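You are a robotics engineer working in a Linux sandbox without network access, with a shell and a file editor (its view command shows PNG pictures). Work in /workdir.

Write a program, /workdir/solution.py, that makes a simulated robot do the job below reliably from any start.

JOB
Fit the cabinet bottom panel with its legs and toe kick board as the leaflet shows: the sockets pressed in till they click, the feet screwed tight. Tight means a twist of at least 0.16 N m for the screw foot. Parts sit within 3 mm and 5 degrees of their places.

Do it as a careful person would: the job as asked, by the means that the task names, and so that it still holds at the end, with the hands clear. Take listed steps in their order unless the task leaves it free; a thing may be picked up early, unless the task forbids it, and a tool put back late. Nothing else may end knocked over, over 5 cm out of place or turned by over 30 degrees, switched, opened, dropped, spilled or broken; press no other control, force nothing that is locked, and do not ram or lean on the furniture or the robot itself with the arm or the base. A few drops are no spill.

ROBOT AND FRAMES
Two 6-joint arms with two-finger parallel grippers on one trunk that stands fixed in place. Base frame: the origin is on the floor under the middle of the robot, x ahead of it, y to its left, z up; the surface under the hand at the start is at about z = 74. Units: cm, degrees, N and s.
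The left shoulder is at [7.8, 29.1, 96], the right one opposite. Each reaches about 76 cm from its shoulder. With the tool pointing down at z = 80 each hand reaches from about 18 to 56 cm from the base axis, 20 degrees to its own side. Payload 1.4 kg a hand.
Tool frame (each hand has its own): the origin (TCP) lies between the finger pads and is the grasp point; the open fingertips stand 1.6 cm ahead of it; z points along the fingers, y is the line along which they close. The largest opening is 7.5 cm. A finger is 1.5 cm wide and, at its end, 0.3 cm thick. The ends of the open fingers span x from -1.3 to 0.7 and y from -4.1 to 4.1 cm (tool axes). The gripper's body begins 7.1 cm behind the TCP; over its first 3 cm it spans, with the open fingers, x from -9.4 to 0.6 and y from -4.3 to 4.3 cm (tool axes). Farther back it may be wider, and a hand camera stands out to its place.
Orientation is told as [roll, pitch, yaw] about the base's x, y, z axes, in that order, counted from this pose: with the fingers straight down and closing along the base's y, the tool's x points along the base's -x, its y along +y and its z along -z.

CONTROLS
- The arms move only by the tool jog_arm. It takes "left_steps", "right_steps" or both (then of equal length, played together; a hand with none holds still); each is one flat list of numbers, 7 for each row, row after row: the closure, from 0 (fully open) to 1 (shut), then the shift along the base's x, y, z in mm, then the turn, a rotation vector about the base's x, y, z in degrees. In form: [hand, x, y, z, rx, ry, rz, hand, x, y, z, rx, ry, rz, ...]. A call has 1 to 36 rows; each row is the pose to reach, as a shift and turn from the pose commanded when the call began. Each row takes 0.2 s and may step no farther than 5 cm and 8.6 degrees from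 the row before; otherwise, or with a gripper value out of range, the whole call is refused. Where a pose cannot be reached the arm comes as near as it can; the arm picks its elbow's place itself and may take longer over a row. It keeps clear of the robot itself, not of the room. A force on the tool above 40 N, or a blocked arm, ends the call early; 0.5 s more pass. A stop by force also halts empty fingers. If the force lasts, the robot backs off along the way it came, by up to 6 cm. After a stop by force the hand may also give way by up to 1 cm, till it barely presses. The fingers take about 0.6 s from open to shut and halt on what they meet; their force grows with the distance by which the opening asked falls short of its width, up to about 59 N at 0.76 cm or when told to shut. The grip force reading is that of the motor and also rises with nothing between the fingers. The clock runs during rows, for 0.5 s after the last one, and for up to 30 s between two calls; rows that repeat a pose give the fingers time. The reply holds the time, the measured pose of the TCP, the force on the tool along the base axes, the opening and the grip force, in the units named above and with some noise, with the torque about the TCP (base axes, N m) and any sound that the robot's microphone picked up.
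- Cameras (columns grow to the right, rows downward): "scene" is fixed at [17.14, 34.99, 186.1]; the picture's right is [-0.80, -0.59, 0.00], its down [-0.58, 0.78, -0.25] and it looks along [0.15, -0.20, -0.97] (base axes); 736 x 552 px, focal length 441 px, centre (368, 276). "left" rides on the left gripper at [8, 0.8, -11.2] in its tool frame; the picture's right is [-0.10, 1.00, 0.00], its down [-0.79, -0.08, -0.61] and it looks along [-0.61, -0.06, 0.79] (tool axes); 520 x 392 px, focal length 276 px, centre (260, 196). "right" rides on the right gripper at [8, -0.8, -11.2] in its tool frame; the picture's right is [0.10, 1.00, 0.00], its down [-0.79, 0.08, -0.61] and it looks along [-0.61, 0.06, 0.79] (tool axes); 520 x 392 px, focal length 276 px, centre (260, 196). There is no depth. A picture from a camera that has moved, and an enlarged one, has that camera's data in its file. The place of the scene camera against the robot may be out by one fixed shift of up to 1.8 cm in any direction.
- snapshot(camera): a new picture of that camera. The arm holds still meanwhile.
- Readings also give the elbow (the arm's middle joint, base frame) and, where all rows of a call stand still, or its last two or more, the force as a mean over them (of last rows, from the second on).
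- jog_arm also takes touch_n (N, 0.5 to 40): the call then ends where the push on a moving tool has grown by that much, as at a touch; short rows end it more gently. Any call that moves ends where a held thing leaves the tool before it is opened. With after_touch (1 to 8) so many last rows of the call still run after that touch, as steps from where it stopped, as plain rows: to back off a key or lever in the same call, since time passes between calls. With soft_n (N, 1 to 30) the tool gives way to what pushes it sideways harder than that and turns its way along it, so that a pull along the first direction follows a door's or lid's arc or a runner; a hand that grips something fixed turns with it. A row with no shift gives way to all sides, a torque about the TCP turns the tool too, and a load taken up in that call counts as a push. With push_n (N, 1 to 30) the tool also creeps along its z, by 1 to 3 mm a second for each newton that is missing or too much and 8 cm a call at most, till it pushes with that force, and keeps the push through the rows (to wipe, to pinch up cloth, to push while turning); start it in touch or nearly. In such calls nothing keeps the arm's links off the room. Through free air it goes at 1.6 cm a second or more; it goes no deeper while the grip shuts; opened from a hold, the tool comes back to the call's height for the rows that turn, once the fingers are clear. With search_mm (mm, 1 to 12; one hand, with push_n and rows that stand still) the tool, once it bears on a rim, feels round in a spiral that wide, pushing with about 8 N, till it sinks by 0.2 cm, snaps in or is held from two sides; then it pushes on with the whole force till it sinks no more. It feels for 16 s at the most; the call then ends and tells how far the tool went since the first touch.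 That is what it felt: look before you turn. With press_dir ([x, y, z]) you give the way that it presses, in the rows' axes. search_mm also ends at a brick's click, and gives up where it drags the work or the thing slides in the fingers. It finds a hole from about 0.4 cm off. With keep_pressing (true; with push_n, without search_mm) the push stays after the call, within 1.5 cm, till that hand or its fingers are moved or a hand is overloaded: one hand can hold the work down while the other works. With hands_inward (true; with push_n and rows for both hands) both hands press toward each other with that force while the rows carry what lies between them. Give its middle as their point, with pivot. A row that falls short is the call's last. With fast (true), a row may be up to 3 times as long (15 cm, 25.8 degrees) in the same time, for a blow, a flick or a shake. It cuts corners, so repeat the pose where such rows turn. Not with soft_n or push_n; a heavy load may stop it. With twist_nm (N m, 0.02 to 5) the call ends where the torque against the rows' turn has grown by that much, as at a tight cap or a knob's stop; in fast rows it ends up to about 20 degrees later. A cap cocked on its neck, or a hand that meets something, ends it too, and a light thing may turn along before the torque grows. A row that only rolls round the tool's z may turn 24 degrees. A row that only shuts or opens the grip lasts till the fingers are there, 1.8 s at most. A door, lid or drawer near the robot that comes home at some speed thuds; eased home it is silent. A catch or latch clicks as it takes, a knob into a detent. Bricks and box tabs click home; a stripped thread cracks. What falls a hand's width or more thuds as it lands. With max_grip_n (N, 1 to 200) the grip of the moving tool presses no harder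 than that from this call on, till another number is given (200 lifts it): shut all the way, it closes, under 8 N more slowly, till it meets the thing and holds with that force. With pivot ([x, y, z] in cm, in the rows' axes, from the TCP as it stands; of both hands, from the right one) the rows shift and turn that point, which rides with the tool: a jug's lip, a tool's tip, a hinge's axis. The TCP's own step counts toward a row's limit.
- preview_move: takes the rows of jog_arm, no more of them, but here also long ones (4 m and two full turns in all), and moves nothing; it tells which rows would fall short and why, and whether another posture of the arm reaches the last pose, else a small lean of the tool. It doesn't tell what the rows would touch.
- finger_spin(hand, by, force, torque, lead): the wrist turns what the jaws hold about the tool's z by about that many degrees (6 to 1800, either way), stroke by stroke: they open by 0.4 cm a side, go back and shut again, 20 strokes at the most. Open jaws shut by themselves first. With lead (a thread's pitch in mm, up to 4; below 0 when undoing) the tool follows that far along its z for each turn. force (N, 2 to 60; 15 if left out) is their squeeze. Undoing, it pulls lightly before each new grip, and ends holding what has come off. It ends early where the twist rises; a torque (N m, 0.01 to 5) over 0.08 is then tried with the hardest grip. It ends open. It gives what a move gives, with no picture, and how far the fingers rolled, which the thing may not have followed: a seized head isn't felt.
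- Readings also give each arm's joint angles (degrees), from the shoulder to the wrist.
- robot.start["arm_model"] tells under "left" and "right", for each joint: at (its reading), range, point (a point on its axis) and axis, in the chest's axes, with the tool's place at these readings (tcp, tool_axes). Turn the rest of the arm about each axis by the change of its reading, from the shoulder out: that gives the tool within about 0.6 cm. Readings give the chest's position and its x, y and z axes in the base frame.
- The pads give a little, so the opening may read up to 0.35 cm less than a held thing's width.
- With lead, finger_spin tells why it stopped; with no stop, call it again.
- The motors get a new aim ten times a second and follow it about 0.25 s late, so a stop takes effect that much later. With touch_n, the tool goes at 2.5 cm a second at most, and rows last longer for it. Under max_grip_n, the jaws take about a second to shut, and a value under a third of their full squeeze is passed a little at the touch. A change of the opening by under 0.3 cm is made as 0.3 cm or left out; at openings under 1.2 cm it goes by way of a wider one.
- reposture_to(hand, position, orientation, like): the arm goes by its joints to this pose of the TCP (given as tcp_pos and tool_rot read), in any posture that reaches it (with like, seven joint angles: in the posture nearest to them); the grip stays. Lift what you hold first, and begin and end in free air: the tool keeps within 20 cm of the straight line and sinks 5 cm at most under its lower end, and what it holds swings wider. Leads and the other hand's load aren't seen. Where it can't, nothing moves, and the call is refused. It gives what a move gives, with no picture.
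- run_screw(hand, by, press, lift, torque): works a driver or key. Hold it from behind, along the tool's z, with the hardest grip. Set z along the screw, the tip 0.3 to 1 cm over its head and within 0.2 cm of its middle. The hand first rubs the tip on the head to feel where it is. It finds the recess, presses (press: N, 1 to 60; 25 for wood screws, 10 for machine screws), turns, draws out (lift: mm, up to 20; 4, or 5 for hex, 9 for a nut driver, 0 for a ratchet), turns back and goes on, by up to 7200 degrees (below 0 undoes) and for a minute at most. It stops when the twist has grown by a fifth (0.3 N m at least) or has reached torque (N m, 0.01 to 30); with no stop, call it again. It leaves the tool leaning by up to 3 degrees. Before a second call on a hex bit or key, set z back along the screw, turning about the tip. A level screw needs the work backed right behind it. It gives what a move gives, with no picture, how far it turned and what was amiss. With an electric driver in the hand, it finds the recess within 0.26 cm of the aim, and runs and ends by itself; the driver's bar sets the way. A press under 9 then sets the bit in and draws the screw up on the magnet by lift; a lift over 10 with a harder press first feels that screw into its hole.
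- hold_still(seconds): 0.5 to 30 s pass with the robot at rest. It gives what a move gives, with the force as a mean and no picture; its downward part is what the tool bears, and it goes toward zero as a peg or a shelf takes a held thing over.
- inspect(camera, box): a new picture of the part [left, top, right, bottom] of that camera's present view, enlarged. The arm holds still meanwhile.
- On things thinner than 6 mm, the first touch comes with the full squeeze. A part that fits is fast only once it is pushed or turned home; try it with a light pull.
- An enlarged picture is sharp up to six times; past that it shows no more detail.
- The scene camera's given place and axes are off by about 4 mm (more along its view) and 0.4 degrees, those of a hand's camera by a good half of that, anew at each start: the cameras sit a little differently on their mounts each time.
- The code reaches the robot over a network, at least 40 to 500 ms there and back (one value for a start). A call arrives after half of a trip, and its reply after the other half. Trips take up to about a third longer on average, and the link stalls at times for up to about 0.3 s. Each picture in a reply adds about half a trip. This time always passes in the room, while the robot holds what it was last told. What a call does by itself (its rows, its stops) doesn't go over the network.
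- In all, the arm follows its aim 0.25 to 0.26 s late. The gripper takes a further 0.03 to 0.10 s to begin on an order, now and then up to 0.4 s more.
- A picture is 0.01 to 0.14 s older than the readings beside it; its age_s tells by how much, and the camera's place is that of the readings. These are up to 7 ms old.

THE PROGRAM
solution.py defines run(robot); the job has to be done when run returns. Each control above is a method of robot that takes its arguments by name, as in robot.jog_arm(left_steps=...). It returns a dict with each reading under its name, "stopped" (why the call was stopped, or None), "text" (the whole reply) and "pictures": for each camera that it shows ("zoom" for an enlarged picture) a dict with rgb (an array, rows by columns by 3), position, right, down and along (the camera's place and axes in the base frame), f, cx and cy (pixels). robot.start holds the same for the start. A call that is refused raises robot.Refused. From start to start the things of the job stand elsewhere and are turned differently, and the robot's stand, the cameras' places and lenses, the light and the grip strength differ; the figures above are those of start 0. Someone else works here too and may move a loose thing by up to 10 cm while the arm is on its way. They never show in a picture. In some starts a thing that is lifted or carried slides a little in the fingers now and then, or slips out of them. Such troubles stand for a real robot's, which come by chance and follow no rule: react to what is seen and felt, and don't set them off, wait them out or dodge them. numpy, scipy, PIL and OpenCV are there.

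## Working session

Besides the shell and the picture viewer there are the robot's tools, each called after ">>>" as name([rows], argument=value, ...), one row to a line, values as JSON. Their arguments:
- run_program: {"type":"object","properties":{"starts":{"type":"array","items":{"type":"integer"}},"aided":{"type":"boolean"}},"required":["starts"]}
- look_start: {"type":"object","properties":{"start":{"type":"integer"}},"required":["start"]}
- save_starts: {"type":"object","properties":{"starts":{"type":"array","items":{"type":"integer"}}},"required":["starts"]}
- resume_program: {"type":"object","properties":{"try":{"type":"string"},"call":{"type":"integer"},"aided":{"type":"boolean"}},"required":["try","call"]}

Start 0 reads:
time_s: 0.0
left_tcp_pos: [29.75, 15.19, 102.66]
left_tool_rot: [-0.2, 0.2, 0.1]
left_contact_force: [0.6, -0.3, -0.7]
left_wrist_torque: [-0.02, 0.02, 0.01]
left_grip_width: 7.5
left_grip_force: 0.0
left_joint angles: [27.6, 11.1, 0.0, 81.8, 87.2, 89.7, 27.7]
left_elbow: [12.29, 26.7, 121.9]
right_tcp_pos: [26.44, -45.75, 101.55]
right_tool_rot: [-0.6, -0.3, 0.0]
right_contact_force: [-0.8, -0.6, -0.4]
right_wrist_torque: [0.03, -0.01, 0.02]
right_grip_width: 7.5
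right_grip_force: 0.1
right_joint angles: [-32.2, 4.7, 0.0, 91.6, 83.1, 90.4, -32.2]
right_elbow: [9.49, -32.21, 122.32]
chest position: [0.01, -0.01, 95.99]
chest axes: [[1.0, 0.0004, 0.0], [-0.0004, 1.0, 0.0], [0.0, 0.0, 1.0]]
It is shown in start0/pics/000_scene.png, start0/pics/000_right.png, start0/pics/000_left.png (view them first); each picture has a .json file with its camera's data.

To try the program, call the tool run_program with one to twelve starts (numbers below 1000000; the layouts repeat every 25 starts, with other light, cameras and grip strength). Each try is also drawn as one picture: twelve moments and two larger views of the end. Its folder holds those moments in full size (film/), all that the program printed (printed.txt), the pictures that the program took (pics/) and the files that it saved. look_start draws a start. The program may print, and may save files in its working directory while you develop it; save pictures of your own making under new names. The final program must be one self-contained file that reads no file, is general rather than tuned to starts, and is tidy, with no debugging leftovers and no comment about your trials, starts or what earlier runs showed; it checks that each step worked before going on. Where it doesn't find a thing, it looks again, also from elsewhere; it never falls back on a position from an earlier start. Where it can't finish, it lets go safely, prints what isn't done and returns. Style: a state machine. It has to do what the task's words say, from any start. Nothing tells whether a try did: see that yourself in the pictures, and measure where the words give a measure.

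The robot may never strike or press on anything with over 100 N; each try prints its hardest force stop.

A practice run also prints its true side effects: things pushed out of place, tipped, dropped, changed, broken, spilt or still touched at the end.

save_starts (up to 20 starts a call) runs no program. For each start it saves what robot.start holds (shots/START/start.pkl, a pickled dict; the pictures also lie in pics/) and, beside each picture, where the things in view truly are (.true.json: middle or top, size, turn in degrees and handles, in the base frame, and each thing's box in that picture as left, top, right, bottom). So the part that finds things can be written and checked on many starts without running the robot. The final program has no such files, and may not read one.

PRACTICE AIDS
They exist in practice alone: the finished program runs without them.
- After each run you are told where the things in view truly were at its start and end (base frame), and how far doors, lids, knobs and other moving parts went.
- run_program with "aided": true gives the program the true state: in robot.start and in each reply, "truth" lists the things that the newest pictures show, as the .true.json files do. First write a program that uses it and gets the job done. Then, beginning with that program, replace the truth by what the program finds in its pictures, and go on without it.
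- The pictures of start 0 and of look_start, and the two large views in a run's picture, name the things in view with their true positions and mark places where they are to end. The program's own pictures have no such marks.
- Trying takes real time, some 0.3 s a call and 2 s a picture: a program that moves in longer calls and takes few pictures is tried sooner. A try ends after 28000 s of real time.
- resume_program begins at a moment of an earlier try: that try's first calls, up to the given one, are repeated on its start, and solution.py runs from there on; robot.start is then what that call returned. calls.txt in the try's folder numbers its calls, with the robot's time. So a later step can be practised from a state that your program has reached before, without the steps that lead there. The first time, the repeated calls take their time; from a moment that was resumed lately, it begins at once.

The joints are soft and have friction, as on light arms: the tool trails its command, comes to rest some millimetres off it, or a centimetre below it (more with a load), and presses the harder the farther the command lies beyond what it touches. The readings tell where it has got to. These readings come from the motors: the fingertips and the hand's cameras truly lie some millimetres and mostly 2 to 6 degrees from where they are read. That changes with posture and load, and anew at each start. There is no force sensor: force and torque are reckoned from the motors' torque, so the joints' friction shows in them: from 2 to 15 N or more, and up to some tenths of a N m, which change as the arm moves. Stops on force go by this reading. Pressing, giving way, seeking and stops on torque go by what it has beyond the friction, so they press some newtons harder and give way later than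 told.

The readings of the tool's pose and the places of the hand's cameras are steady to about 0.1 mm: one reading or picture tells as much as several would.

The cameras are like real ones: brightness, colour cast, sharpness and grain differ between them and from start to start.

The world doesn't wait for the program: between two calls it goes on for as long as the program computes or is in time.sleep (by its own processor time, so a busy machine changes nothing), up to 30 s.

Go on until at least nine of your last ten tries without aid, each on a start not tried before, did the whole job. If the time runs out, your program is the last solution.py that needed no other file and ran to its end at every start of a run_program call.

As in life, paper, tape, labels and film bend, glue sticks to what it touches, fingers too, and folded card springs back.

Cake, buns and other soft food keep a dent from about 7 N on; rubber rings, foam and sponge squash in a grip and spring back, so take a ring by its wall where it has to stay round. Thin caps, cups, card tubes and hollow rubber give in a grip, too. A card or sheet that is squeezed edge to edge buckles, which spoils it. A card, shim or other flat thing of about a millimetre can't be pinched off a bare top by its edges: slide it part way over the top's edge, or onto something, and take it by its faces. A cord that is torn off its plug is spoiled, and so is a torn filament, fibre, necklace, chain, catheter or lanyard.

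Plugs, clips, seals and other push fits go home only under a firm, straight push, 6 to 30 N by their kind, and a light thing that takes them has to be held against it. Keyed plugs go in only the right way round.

```bash
cd /workdir; ls -laR . | head -50; cat start0/pics/*.json
```

```text
.:
total 16
drwxr-xr-x  4 agent agent 4096 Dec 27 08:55 .
drwxr-xr-x 22 root  root  4096 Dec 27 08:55 ..
drwxr-xr-x  2 agent agent 4096 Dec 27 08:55 pics
drwxr-xr-x  3 agent agent 4096 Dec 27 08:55 start0

./pics:
total 8
drwxr-xr-x 2 agent agent 4096 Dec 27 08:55 .
drwxr-xr-x 4 agent agent 4096 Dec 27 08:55 ..

./start0:
total 12
drwxr-xr-x 3 agent agent 4096 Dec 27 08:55 .
drwxr-xr-x 4 agent agent 4096 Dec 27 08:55 ..
drwxr-xr-x 2 agent agent 4096 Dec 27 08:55 pics

./start0/pics:
total 1120
drwxr-xr-x 2 agent agent   4096 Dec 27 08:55 .
drwxr-xr-x 3 agent agent   4096 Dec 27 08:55 ..
-rw-r--r-- 1 agent agent    197 Jan  1  1970 000_left.json
-rw-r--r-- 1 agent agent 288222 Jan  1  1970 000_left.png
-rw-r--r-- 1 agent agent    197 Jan  1  1970 000_right.json
-rw-r--r-- 1 agent agent 232670 Jan  1  1970 000_right.png
-rw-r--r-- 1 agent agent    196 Jan  1  1970 000_scene.json
-rw-r--r-- 1 agent agent 601769 Jan  1  1970 000_scene.png
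{"position": [21.88, 15.92, 113.86], "right": [0.0954, 0.9954, -0.0044], "down": [0.7894, -0.073, 0.6096], "along": [0.6064, -0.0617, -0.7927], "f": 275.8, "cx": 260.0, "cy": 196.0, "age_s": 0.083}{"position": [18.44, -46.4, 112.84], "right": [-0.0968, 0.9952, -0.0116], "down": [0.7839, 0.0834, 0.6152], "along": [0.6132, 0.0504, -0.7883], "f": 275.8, "cx": 260.0, "cy": 196.0, "age_s": 0.105}{"position": [17.14, 34.99, 186.1], "right": [-0.8038, -0.5949, 0.0], "down": [-0.5767, 0.7792, -0.2457], "along": [0.1462, -0.1975, -0.9693], "f": 441.2, "cx": 368.0, "cy": 276.0, "age_s": 0.082}
```

View /workdir/start0/pics/000_scene.png

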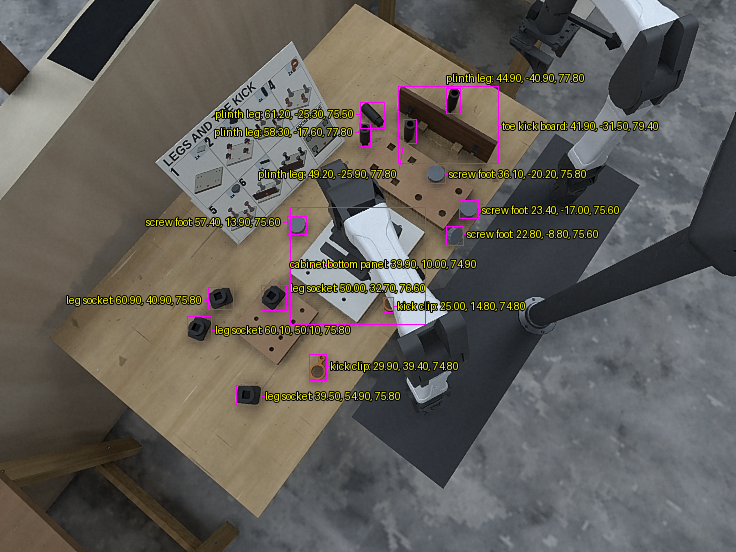

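View /workdir/start0/pics/000_right.png

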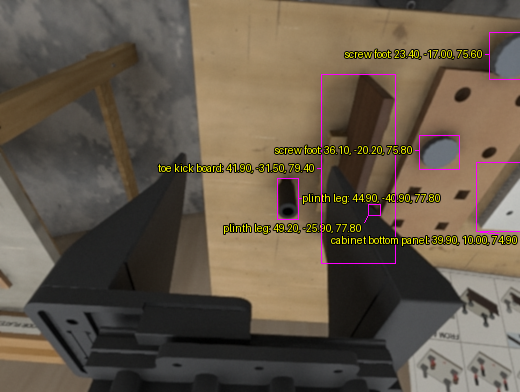

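View /workdir/start0/pics/000_left.png

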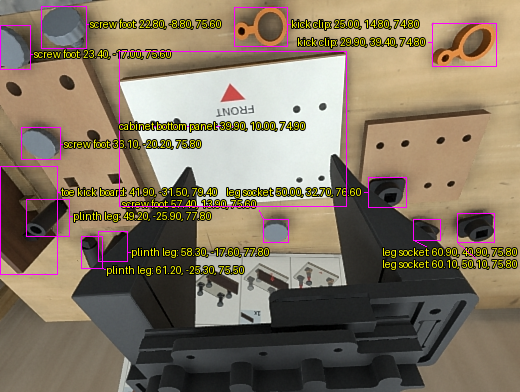

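>>> save_starts(starts=[0,1,2,3,4,5,6,7,8,9,10,11,12,13,14,15,16,17,18,19])

```text
shots/0: start.pkl, pics/000_scene.true.json, pics/000_right.true.json, pics/000_left.true.json
shots/1: start.pkl, pics/000_scene.true.json, pics/000_right.true.json, pics/000_left.true.json
shots/2: start.pkl, pics/000_scene.true.json, pics/000_right.true.json, pics/000_left.true.json
shots/3: start.pkl, pics/000_scene.true.json, pics/000_right.true.json, pics/000_left.true.json
shots/4: start.pkl, pics/000_scene.true.json, pics/000_right.true.json, pics/000_left.true.json
shots/5: start.pkl, pics/000_scene.true.json, pics/000_right.true.json, pics/000_left.true.json
shots/6: start.pkl, pics/000_scene.true.json, pics/000_right.true.json, pics/000_left.true.json
shots/7: start.pkl, pics/000_scene.true.json, pics/000_right.true.json, pics/000_left.true.json
shots/8: start.pkl, pics/000_scene.true.json, pics/000_right.true.json, pics/000_left.true.json
shots/9: start.pkl, pics/000_scene.true.json, pics/000_right.true.json, pics/000_left.true.json
shots/10: start.pkl, pics/000_scene.true.json, pics/000_right.true.json, pics/000_left.true.json
shots/11: start.pkl, pics/000_scene.true.json, pics/000_right.true.json, pics/000_left.true.json
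shots/12: start.pkl, pics/000_scene.true.json, pics/000_right.true.json, pics/000_left.true.json
shots/13: start.pkl, pics/000_scene.true.json, pics/000_right.true.json, pics/000_left.true.json
shots/14: start.pkl, pics/000_scene.true.json, pics/000_right.true.json, pics/000_left.true.json
shots/15: start.pkl, pics/000_scene.true.json, pics/000_right.true.json, pics/000_left.true.json
shots/16: start.pkl, pics/000_scene.true.json, pics/000_right.true.json, pics/000_left.true.json
shots/17: start.pkl, pics/000_scene.true.json, pics/000_right.true.json, pics/000_left.true.json
shots/18: start.pkl, pics/000_scene.true.json, pics/000_right.true.json, pics/000_left.true.json
shots/19: start.pkl, pics/000_scene.true.json, pics/000_right.true.json, pics/000_left.true.json
```

>>> look_start(start=1)

```text
time_s: 0.0
left_tcp_pos: [28.14, 43.19, 95.72]
left_tool_rot: [0.7, 0.1, 0.0]
left_contact_force: [-0.5, -0.1, -0.6]
left_wrist_torque: [0.03, 0.04, -0.01]
left_grip_width: 7.5
left_grip_force: 0.0
left_joint angles: [-26.1, 5.3, 0.0, 104.2, 70.2, 90.7, -26.1]
left_elbow: [9.99, 31.99, 122.29]
right_tcp_pos: [33.83, -20.18, 95.9]
right_tool_rot: [0.2, 0.3, 0.0]
right_contact_force: [0.9, -0.2, -0.1]
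right_wrist_torque: [0.03, -0.02, -0.01]
right_grip_width: 7.5
right_grip_force: 0.0
right_joint angles: [16.8, 14.5, 0.0, 93.0, 72.7, 89.7, 16.8]
right_elbow: [14.3, -27.51, 121.6]
chest position: [0.01, -0.01, 96.0]
chest axes: [[1.0, 0.0, 0.0], [0.0, 1.0, 0.0], [0.0, 0.0, 1.0]]
pictures: runs/002_start1/pics/000_scene.png, runs/002_start1/pics/000_right.png, runs/002_start1/pics/000_left.png
```

```bash
cd /workdir; ls shots/0 shots/0/pics; cat shots/0/pics/000_scene.true.json; echo; python3 -c "
import pickle
d=pickle.load(open('shots/0/start.pkl','rb'))
for k,v in d.items():
    if k=='pictures':
        for c,p in v.items():
            print(c,{a:(b.shape if hasattr(b,'shape') and a=='rgb' else b) for a,b in p.items()})
    else: print(k,':',v)
"; nproc; free -g; python3 -c "import cv2,scipy,numpy,sys;print(cv2.__version__,scipy.__version__,numpy.__version__,sys.version)"; pip list 2>/dev/null
```

```text
shots/0:
pics
start.pkl

shots/0/pics:
000_left.json
000_left.png
000_left.true.json
000_right.json
000_right.png
000_right.true.json
000_scene.json
000_scene.png
000_scene.true.json
{"time_s": 0.0, "things": [{"name": "plinth leg", "centre": [61.2, -25.3, 75.5], "size": [3.0, 3.0, 7.6], "yaw": -103.0, "tilt": 90, "foot_top_z": [73.7, 77.2], "box": [360, 102, 384, 128]}, {"name": "plinth leg", "centre": [44.9, -40.9, 77.8], "size": [3.0, 3.0, 7.6], "yaw": -90.0, "tilt": 0, "foot_top_z": [74.0, 81.6], "box": [446, 88, 460, 113]}, {"name": "plinth leg", "centre": [49.2, -25.9, 77.8], "size": [3.0, 3.0, 7.6], "yaw": 164.0, "tilt": 0, "foot_top_z": [74.0, 81.6], "box": [403, 119, 416, 143]}, {"name": "plinth leg", "centre": [58.3, -17.6, 77.8], "size": [3.0, 3.0, 7.6], "yaw": -141.0, "tilt": 0, "foot_top_z": [74.0, 81.6], "box": [359, 123, 370, 146]}, {"name": "kick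 clip", "centre": [25.0, 14.8, 74.8], "size": [4.0, 6.4, 1.6], "yaw": 0.0, "tilt": 0, "foot_top_z": [74.0, 75.6], "box": [383, 297, 393, 312]}, {"name": "kick clip", "centre": [29.9, 39.4, 74.8], "size": [4.0, 6.4, 1.6], "yaw": 22.0, "tilt": 0, "foot_top_z": [74.0, 75.6], "box": [309, 354, 326, 380]}, {"name": "toe kick board", "centre": [41.9, -31.5, 79.4], "size": [30.0, 3.3, 9.6], "yaw": 2.0, "tilt": 0, "foot_top_z": [74.6, 84.2], "box": [398, 86, 498, 163]}, {"name": "leg socket", "centre": [60.9, 40.9, 75.8], "size": [5.6, 4.4, 3.6], "yaw": 59.0, "tilt": 0, "foot_top_z": [74.0, 77.6], "box": [208, 287, 233, 309]}, {"name": "screw foot", "centre": [22.8, -8.8, 75.6], "size": [4.8, 4.8, 3.3], "yaw": 156.0, "tilt": 52, "foot_top_z": [72.3, 78.8], "box": [446, 226, 463, 245]}, {"name": "leg socket", "centre": [39.5, 54.9, 75.8], "size": [5.6, 4.4, 3.6], "yaw": -149.0, "tilt": 0, "foot_top_z": [74.0, 77.6], "box": [236, 385, 261, 405]}, {"name": "screw foot", "centre": [23.4, -17.0, 75.6], "size": [4.8, 4.8, 3.3], "yaw": 172.0, "tilt": 0, "foot_top_z": [74.0, 77.3], "box": [459, 200, 478, 218]}, {"name": "leg socket", "centre": [60.1, 50.1, 75.8], "size": [5.6, 4.4, 3.6], "yaw": -74.0, "tilt": 0, "foot_top_z": [74.0, 77.6], "box": [187, 316, 211, 341]}, {"name": "screw foot", "centre": [57.4, 13.9, 75.6], "size": [4.8, 4.8, 3.3], "yaw": 21.0, "tilt": 0, "foot_top_z": [74.0, 77.3], "box": [287, 216, 306, 234]}, {"name": "leg socket", "centre": [50.0, 32.7, 76.6], "size": [5.6, 4.4, 3.6], "yaw": -90.0, "tilt": 0, "foot_top_z": [74.8, 78.4], "box": [261, 285, 286, 310]}, {"name": "screw foot", "centre": [36.1, -20.2, 75.8], "size": [4.8, 4.8, 3.3], "yaw": -90.0, "tilt": 0, "foot_top_z": [74.2, 77.5], "box": [427, 165, 445, 183]}, {"name": "cabinet bottom panel", "centre": [39.9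, 10.0, 74.9], "size": [30.0, 22.2, 1.8], "yaw": -90.0, "tilt": 0, "foot_top_z": [74.0, 75.8], "box": [290, 207, 425, 324]}]}
stopped : None
text : time_s: 0.0
left_tcp_pos: [29.75, 15.19, 102.66]
left_tool_rot: [-0.2, 0.2, 0.1]
left_contact_force: [0.6, -0.3, -0.7]
left_wrist_torque: [-0.02, 0.02, 0.01]
left_grip_width: 7.5
left_grip_force: 0.0
left_joint angles: [27.6, 11.1, 0.0, 81.8, 87.2, 89.7, 27.7]
left_elbow: [12.29, 26.7, 121.9]
right_tcp_pos: [26.44, -45.75, 101.55]
right_tool_rot: [-0.6, -0.3, 0.0]
right_contact_force: [-0.8, -0.6, -0.4]
right_wrist_torque: [0.03, -0.01, 0.02]
right_grip_width: 7.5
right_grip_force: 0.1
right_joint angles: [-32.2, 4.7, 0.0, 91.6, 83.1, 90.4, -32.2]
right_elbow: [9.49, -32.21, 122.32]
chest position: [0.01, -0.01, 95.99]
chest axes: [[1.0, 0.0004, 0.0], [-0.0004, 1.0, 0.0], [0.0, 0.0, 1.0]]
time_s : 0.0
left_tcp_pos : [29.75, 15.19, 102.66]
left_tool_rot : [-0.2, 0.2, 0.1]
left_contact_force : [0.6, -0.3, -0.7]
left_wrist_torque : [-0.02, 0.02, 0.01]
left_grip_width : 7.5
left_grip_force : 0.0
left_joint angles : [27.6, 11.1, 0.0, 81.8, 87.2, 89.7, 27.7]
left_elbow : [12.29, 26.7, 121.9]
right_tcp_pos : [26.44, -45.75, 101.55]
right_tool_rot : [-0.6, -0.3, 0.0]
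right_contact_force : [-0.8, -0.6, -0.4]
right_wrist_torque : [0.03, -0.01, 0.02]
right_grip_width : 7.5
right_grip_force : 0.1
right_joint angles : [-32.2, 4.7, 0.0, 91.6, 83.1, 90.4, -32.2]
right_elbow : [9.49, -32.21, 122.32]
chest position : [0.01, -0.01, 95.99]
chest axes : [[1.0, 0.0004, 0.0], [-0.0004, 1.0, 0.0], [0.0, 0.0, 1.0]]
scene {'position': array([ 17.14,  34.99, 186.1 ]), 'right': array([-0.8038, -0.5949,  0.    ]), 'down': array([-0.5767,  0.7792, -0.2457]), 'along': array([ 0.1462, -0.1975, -0.9693]), 'f': 441.2, 'cx': 368.0, 'cy': 276.0, 'age_s': 0.082, 'rgb': (552, 736, 3)}
right {'position': array([ 18.44, -46.4 , 112.84]), 'right': array([-0.0968,  0.9952, -0.0116]), 'down': array([0.7839, 0.0834, 0.6152]), 'along': array([ 0.6132,  0.0504, -0.7883]), 'f': 275.8, 'cx': 260.0, 'cy': 196.0, 'age_s': 0.105, 'rgb': (392, 520, 3)}
left {'position': array([ 21.88,  15.92, 113.86]), 'right': array([ 0.0954,  0.9954, -0.0044]), 'down': array([ 0.7894, -0.073 ,  0.6096]), 'along': array([ 0.6064, -0.0617, -0.7927]), 'f': 275.8, 'cx': 260.0, 'cy': 196.0, 'age_s': 0.083, 'rgb': (392, 520, 3)}
arm_model : {'left': {'at': [27.65, 11.09, 0.0, 81.77, 87.2, 89.73, 27.73], 'range': [[-148.0, 173.0], [-88.0, 118.0], [0.0, 0.0], [2.0, 175.0], [-88.0, 88.0], [2.0, 178.0], [-118.0, 118.0]], 'point': [[6.0, 30.0, -4.09], [7.77, 29.07, 0.0], [7.77, 29.07, 0.0], [12.27, 26.71, 25.91], [34.21, 15.22, 30.68], [37.7, 13.39, 23.27], [34.19, 15.21, 19.75]], 'axis': [[0.0, 0.0, -1.0], [0.464, 0.8858, 0.0], [0.0, 0.0, 0.0], [0.464, 0.8858, 0.0], [0.464, 0.8858, 0.0], [0.8858, -0.464, -0.001], [0.0031, 0.0036, 1.0]], 'slides': [False, False, False, False, False, False, False], 'tcp': [29.75, 15.16, 6.66], 'tool_axes': [[-1.0, -0.0015, 0.0031], [-0.0015, 1.0, -0.0036], [-0.0031, -0.0036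, -1.0]]}, 'right': {'at': [-32.21, 4.66, 0.0, 91.58, 83.15, 90.36, -32.17], 'range': [[-148.0, 173.0], [-88.0, 118.0], [0.0, 0.0], [2.0, 175.0], [-88.0, 88.0], [2.0, 178.0], [-118.0, 118.0]], 'point': [[6.0, -30.0, -4.09], [7.69, -31.06, 0.0], [7.69, -31.06, 0.0], [9.51, -32.21, 26.31], [30.67, -45.54, 29.61], [34.07, -47.69, 22.26], [30.75, -45.62, 18.69]], 'axis': [[0.0, 0.0, 1.0], [0.5331, 0.8461, 0.0], [0.0, 0.0, 0.0], [0.5331, 0.8461, 0.0], [0.5331, 0.8461, 0.0], [-0.846, 0.533, -0.0107], [0.0057, -0.0109, -0.9999]], 'slides': [False, False, False, False, False, False, False], 'tcp': [26.43, -45.76, 5.56], 'tool_axes': [[-1.0, 0.0007, -0.0057], [0.0008, 0.9999, -0.0109], [0.0057, -0.0109, -0.9999]]}}
2
               total        used        free      shared  buff/cache   available
Mem:               3           0           3           0           0           3
Swap:              0           0           0
4.12.0 1.16.1 2.3.5 3.13.15 (main, Aug  5 2026, 12:25:43) [GCC 15.3.0]
```

View /workdir/runs/002_start1/pics/000_scene.png

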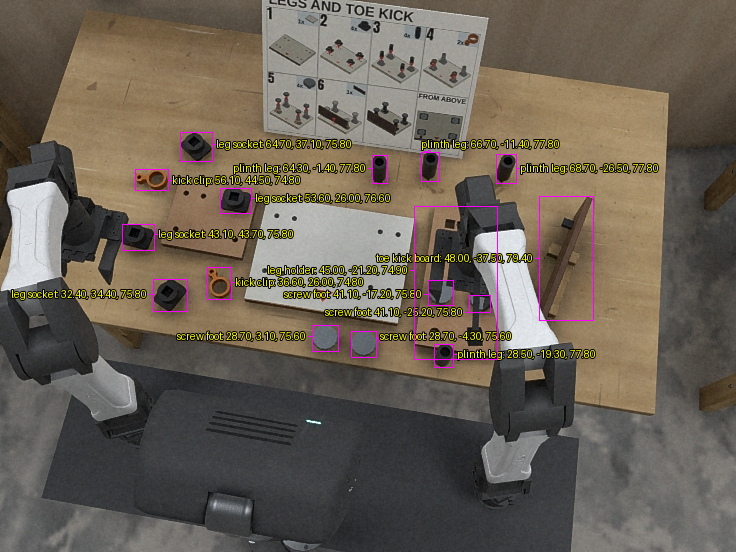

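```bash
cd /workdir; mkdir -p tmp; cat > tmp/mont.py <<'E'
import sys,cv2,numpy as np
def mont(files,out,cols=2,scale=1.0,labels=None):
    ims=[cv2.imread(f) if isinstance(f,str) else f for f in files]
    ims=[cv2.resize(i,None,fx=scale,fy=scale,interpolation=cv2.INTER_AREA if scale<1 else cv2.INTER_CUBIC) for i in ims]
    h=max(i.shape[0] for i in ims);w=max(i.shape[1] for i in ims)
    rows=(len(ims)+cols-1)//cols
    M=np.zeros((rows*h,cols*w,3),np.uint8)
    for k,i in enumerate(ims):
        i=i.copy()
        l=labels[k] if labels else (files[k][-30:] if isinstance(files[k],str) else str(k))
        cv2.putText(i,l,(3,14),0,0.45,(0,255,255),1)
        M[k//cols*h:k//cols*h+i.shape[0],k%cols*w:k%cols*w+i.shape[1]]=i
    cv2.imwrite(out,M)
if __name__=='__main__':
    mont(sys.argv[4:],sys.argv[1],int(sys.argv[2]),float(sys.argv[3]))
E
python3 tmp/mont.py tmp/m1.png 2 1 shots/{2,3,4,5,6,7}/pics/000_scene.png
cat > solution.py <<'E'
def run(robot):
    robot.inspect(camera="scene", box=[255,0,495,165])
    robot.inspect(camera="scene", box=[260,10,380,100])
    robot.inspect(camera="scene", box=[370,15,490,105])
    robot.inspect(camera="scene", box=[260,60,380,150])
    robot.inspect(camera="scene", box=[360,70,480,160])
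    robot.inspect(camera="scene", box=[110,120,290,320])
    robot.inspect(camera="scene", box=[500,180,640,330])
    r=robot.inspect(camera="scene", box=[300,280,470,380])
    print(r['text'])
    print(r.get('truth'))
E
```

```text
(no output)
```

>>> run_program(starts=[1], aided=true)

```text
start 1: the program ran to its end; ended at 3 s after 8 calls; force stops 0; side effects: none; picture: runs/003_start1/film.png
truly, at the start (base frame, cm): plinth leg middle [28.5, -19.3, 77.8], turned -179.0 degrees; plinth leg middle [66.7, -11.4, 77.8], turned -33.0 degrees; plinth leg middle [68.7, -26.5, 77.8], turned 138.0 degrees; plinth leg middle [64.3, -1.4, 77.8], turned 92.0 degrees; kick clip middle [36.6, 26.0, 74.8], turned 129.0 degrees; kick clip middle [56.1, 44.5, 74.8], turned -174.0 degrees; toe kick board middle [48.0, -37.5, 79.4], turned -15.0 degrees; leg socket middle [64.7, 37.1, 75.8], turned 55.0 degrees; screw foot middle [28.7, -4.3, 75.6], turned 25.0 degrees; leg socket middle [32.4, 34.4, 75.8], turned -25.0 degrees; screw foot middle [28.7, 3.1, 75.6], turned -178.0 degrees; leg socket middle [43.1, 43.7, 75.8], turned -96.0 degrees; screw foot middle [41.1, -17.2, 75.8], turned -90.0 degrees; leg socket middle [53.6, 26.0, 76.6], turned -91.0 degrees; screw foot middle [41.1, -25.2, 75.8], turned -90.0 degrees; leg holder middle [45.0, -21.2, 74.9], turned -90.0 degrees
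truly, at the end (base frame, cm): plinth leg middle [28.5, -19.3, 77.8], turned -179.0 degrees; plinth leg middle [66.7, -11.4, 77.8], turned -33.0 degrees; plinth leg middle [68.7, -26.5, 77.8], turned 138.0 degrees; plinth leg middle [64.3, -1.4, 77.8], turned 92.0 degrees; kick clip middle [36.6, 26.0, 74.8], turned 129.0 degrees; kick clip middle [56.1, 44.5, 74.8], turned -174.0 degrees; toe kick board middle [48.0, -37.5, 79.4], turned -15.0 degrees; leg socket middle [64.7, 37.1, 75.8], turned 55.0 degrees; screw foot middle [28.7, -4.3, 75.6], turned 25.0 degrees; leg socket middle [32.4, 34.4, 75.8], turned -25.0 degrees; screw foot middle [28.7, 3.1, 75.6], turned -178.0 degrees; leg socket middle [43.1, 43.7, 75.8], turned -96.0 degrees; screw foot middle [41.1, -17.2, 75.8], turned -90.0 degrees; leg socket middle [53.6, 26.0, 76.6], turned -91.0 degrees; screw foot middle [41.1, -25.2, 75.8], turned -90.0 degrees; leg holder middle [45.0, -21.2, 74.9], turned -90.0 degrees
4.33 times; it has an f, cx and cy of its own
[{'name': 'plinth leg', 'centre': [28.5, -19.3, 77.8], 'size': [3.0, 3.0, 7.6], 'yaw': -179.0, 'tilt': 0, 'foot_top_z': [74.0, 81.6]}, {'name': 'plinth leg', 'centre': [66.7, -11.4, 77.8], 'size': [3.0, 3.0, 7.6], 'yaw': -33.0, 'tilt': 0, 'foot_top_z': [74.0, 81.6]}, {'name': 'plinth leg', 'centre': [68.7, -26.5, 77.8], 'size': [3.0, 3.0, 7.6], 'yaw': 138.0, 'tilt': 0, 'foot_top_z': [74.0, 81.6]}, {'name': 'plinth leg', 'centre': [64.3, -1.4, 77.8], 'size': [3.0, 3.0, 7.6], 'yaw': 92.0, 'tilt': 0, 'foot_top_z': [74.0, 81.6]}, {'name': 'kick clip', 'centre': [36.6, 26.0, 74.8], 'size': [4.0, 6.4, 1.6], 'yaw': 129.0, 'tilt': 0, 'foot_top_z': [74.0, 75.6]}, {'name': 'kick clip', 'centre': [56.1, 44.5, 74.8], 'size': [4.0, 6.4, 1.6], 'yaw': -174.0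, 'tilt': 0, 'foot_top_z': [74.0, 75.6]}, {'name': 'toe kick board', 'centre': [48.0, -37.5, 79.4], 'size': [30.0, 3.3, 9.6], 'yaw': -15.0, 'tilt': 0, 'foot_top_z': [74.6, 84.2]}, {'name': 'leg socket', 'centre': [64.7, 37.1, 75.8], 'size': [5.6, 4.4, 3.6], 'yaw': 55.0, 'tilt': 0, 'foot_top_z': [74.0, 77.6]}, {'name': 'screw foot', 'centre': [28.7, -4.3, 75.6], 'size': [4.8, 4.8, 3.3], 'yaw': 25.0, 'tilt': 0, 'foot_top_z': [74.0, 77.3]}, {'name': 'leg socket', 'centre': [32.4, 34.4, 75.8], 'size': [5.6, 4.4, 3.6], 'yaw': -25.0, 'tilt': 0, 'foot_top_z': [74.0, 77.6]}, {'name': 'screw foot', 'centre': [28.7, 3.1, 75.6], 'size': [4.8, 4.8, 3.3], 'yaw': -178.0, 'tilt': 0, 'foot_top_z': [74.0, 77.3]}, {'name': 'leg socket', 'centre': [43.1, 43.7, 75.8], 'size': [5.6, 4.4, 3.6], 'yaw': -96.0, 'tilt': 0, 'foot_top_z': [74.0, 77.6]}, {'name': 'screw foot', 'centre': [41.1, -17.2, 75.8], 'size': [4.8, 4.8, 3.3], 'yaw': -90.0, 'tilt': 0, 'foot_top_z': [74.2, 77.5]}, {'name': 'leg socket', 'centre': [53.6, 26.0, 76.6], 'size': [5.6, 4.4, 3.6], 'yaw': -91.0, 'tilt': 0, 'foot_top_z': [74.8, 78.4]}, {'name': 'screw foot', 'centre': [41.1, -25.2, 75.8], 'size': [4.8, 4.8, 3.3], 'yaw': -90.0, 'tilt': 0, 'foot_top_z': [74.2, 77.5]}, {'name': 'leg holder', 'centre': [45.0, -21.2, 74.9], 'size': [15.0, 29.0, 1.8], 'yaw': -90.0, 'tilt': 0, 'foot_top_z': [74.0, 75.8]}]
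```

View /workdir/tmp/m1.png

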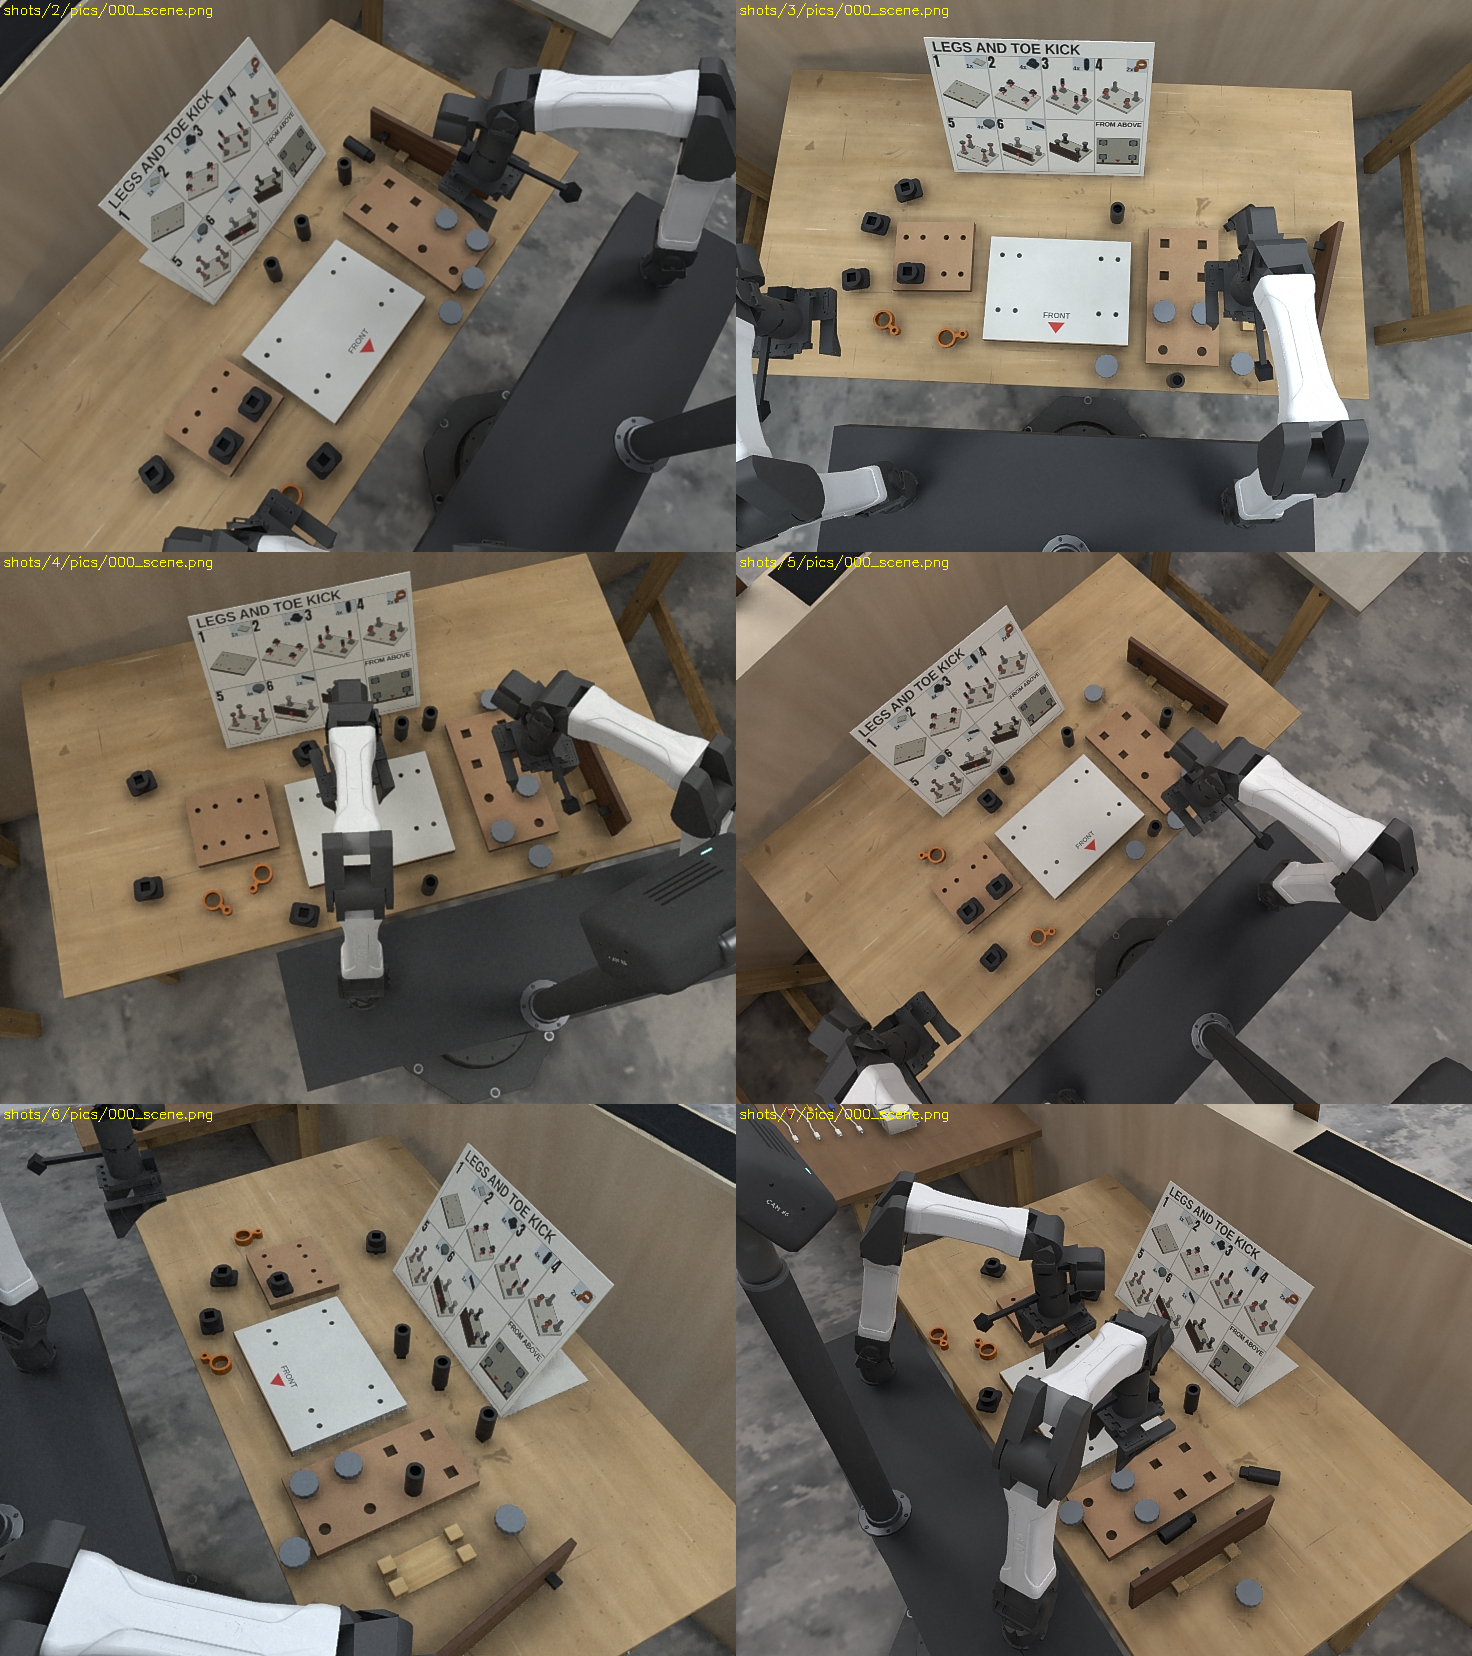

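```bash
cd /workdir; ls -R runs/003_start1; cat runs/003_start1/calls.txt;  python3 tmp/mont.py tmp/m1.png 2 1 runs/003_start1/pics/00{2,3,4,5}*.png;  python3 tmp/mont.py tmp/m2.png 2 1 runs/003_start1/pics/00{1,6,7,8}*.png
```

```text
runs/003_start1:
calls.txt
film
film.png
pics
printed.txt
solution.py

runs/003_start1/film:
00_0s.png
01_0s.png
02_0s.png
03_0s.png
04_0s.png
05_0s.png
06_3s.png
07_3s.png
08_3s.png
09_3s.png
10_3s.png
11_3s.png

runs/003_start1/pics:
000_left.json
000_left.png
000_right.json
000_right.png
000_scene.json
000_scene.png
001_zoom.json
001_zoom.png
002_zoom.json
002_zoom.png
003_zoom.json
003_zoom.png
004_zoom.json
004_zoom.png
005_zoom.json
005_zoom.png
006_zoom.json
006_zoom.png
007_zoom.json
007_zoom.png
008_zoom.json
008_zoom.png
1 0.2 s inspect
2 0.5 s inspect
3 0.8 s inspect
4 1.1 s inspect
5 1.4 s inspect
6 1.8 s inspect
7 2.2 s inspect
8 2.5 s inspect
```

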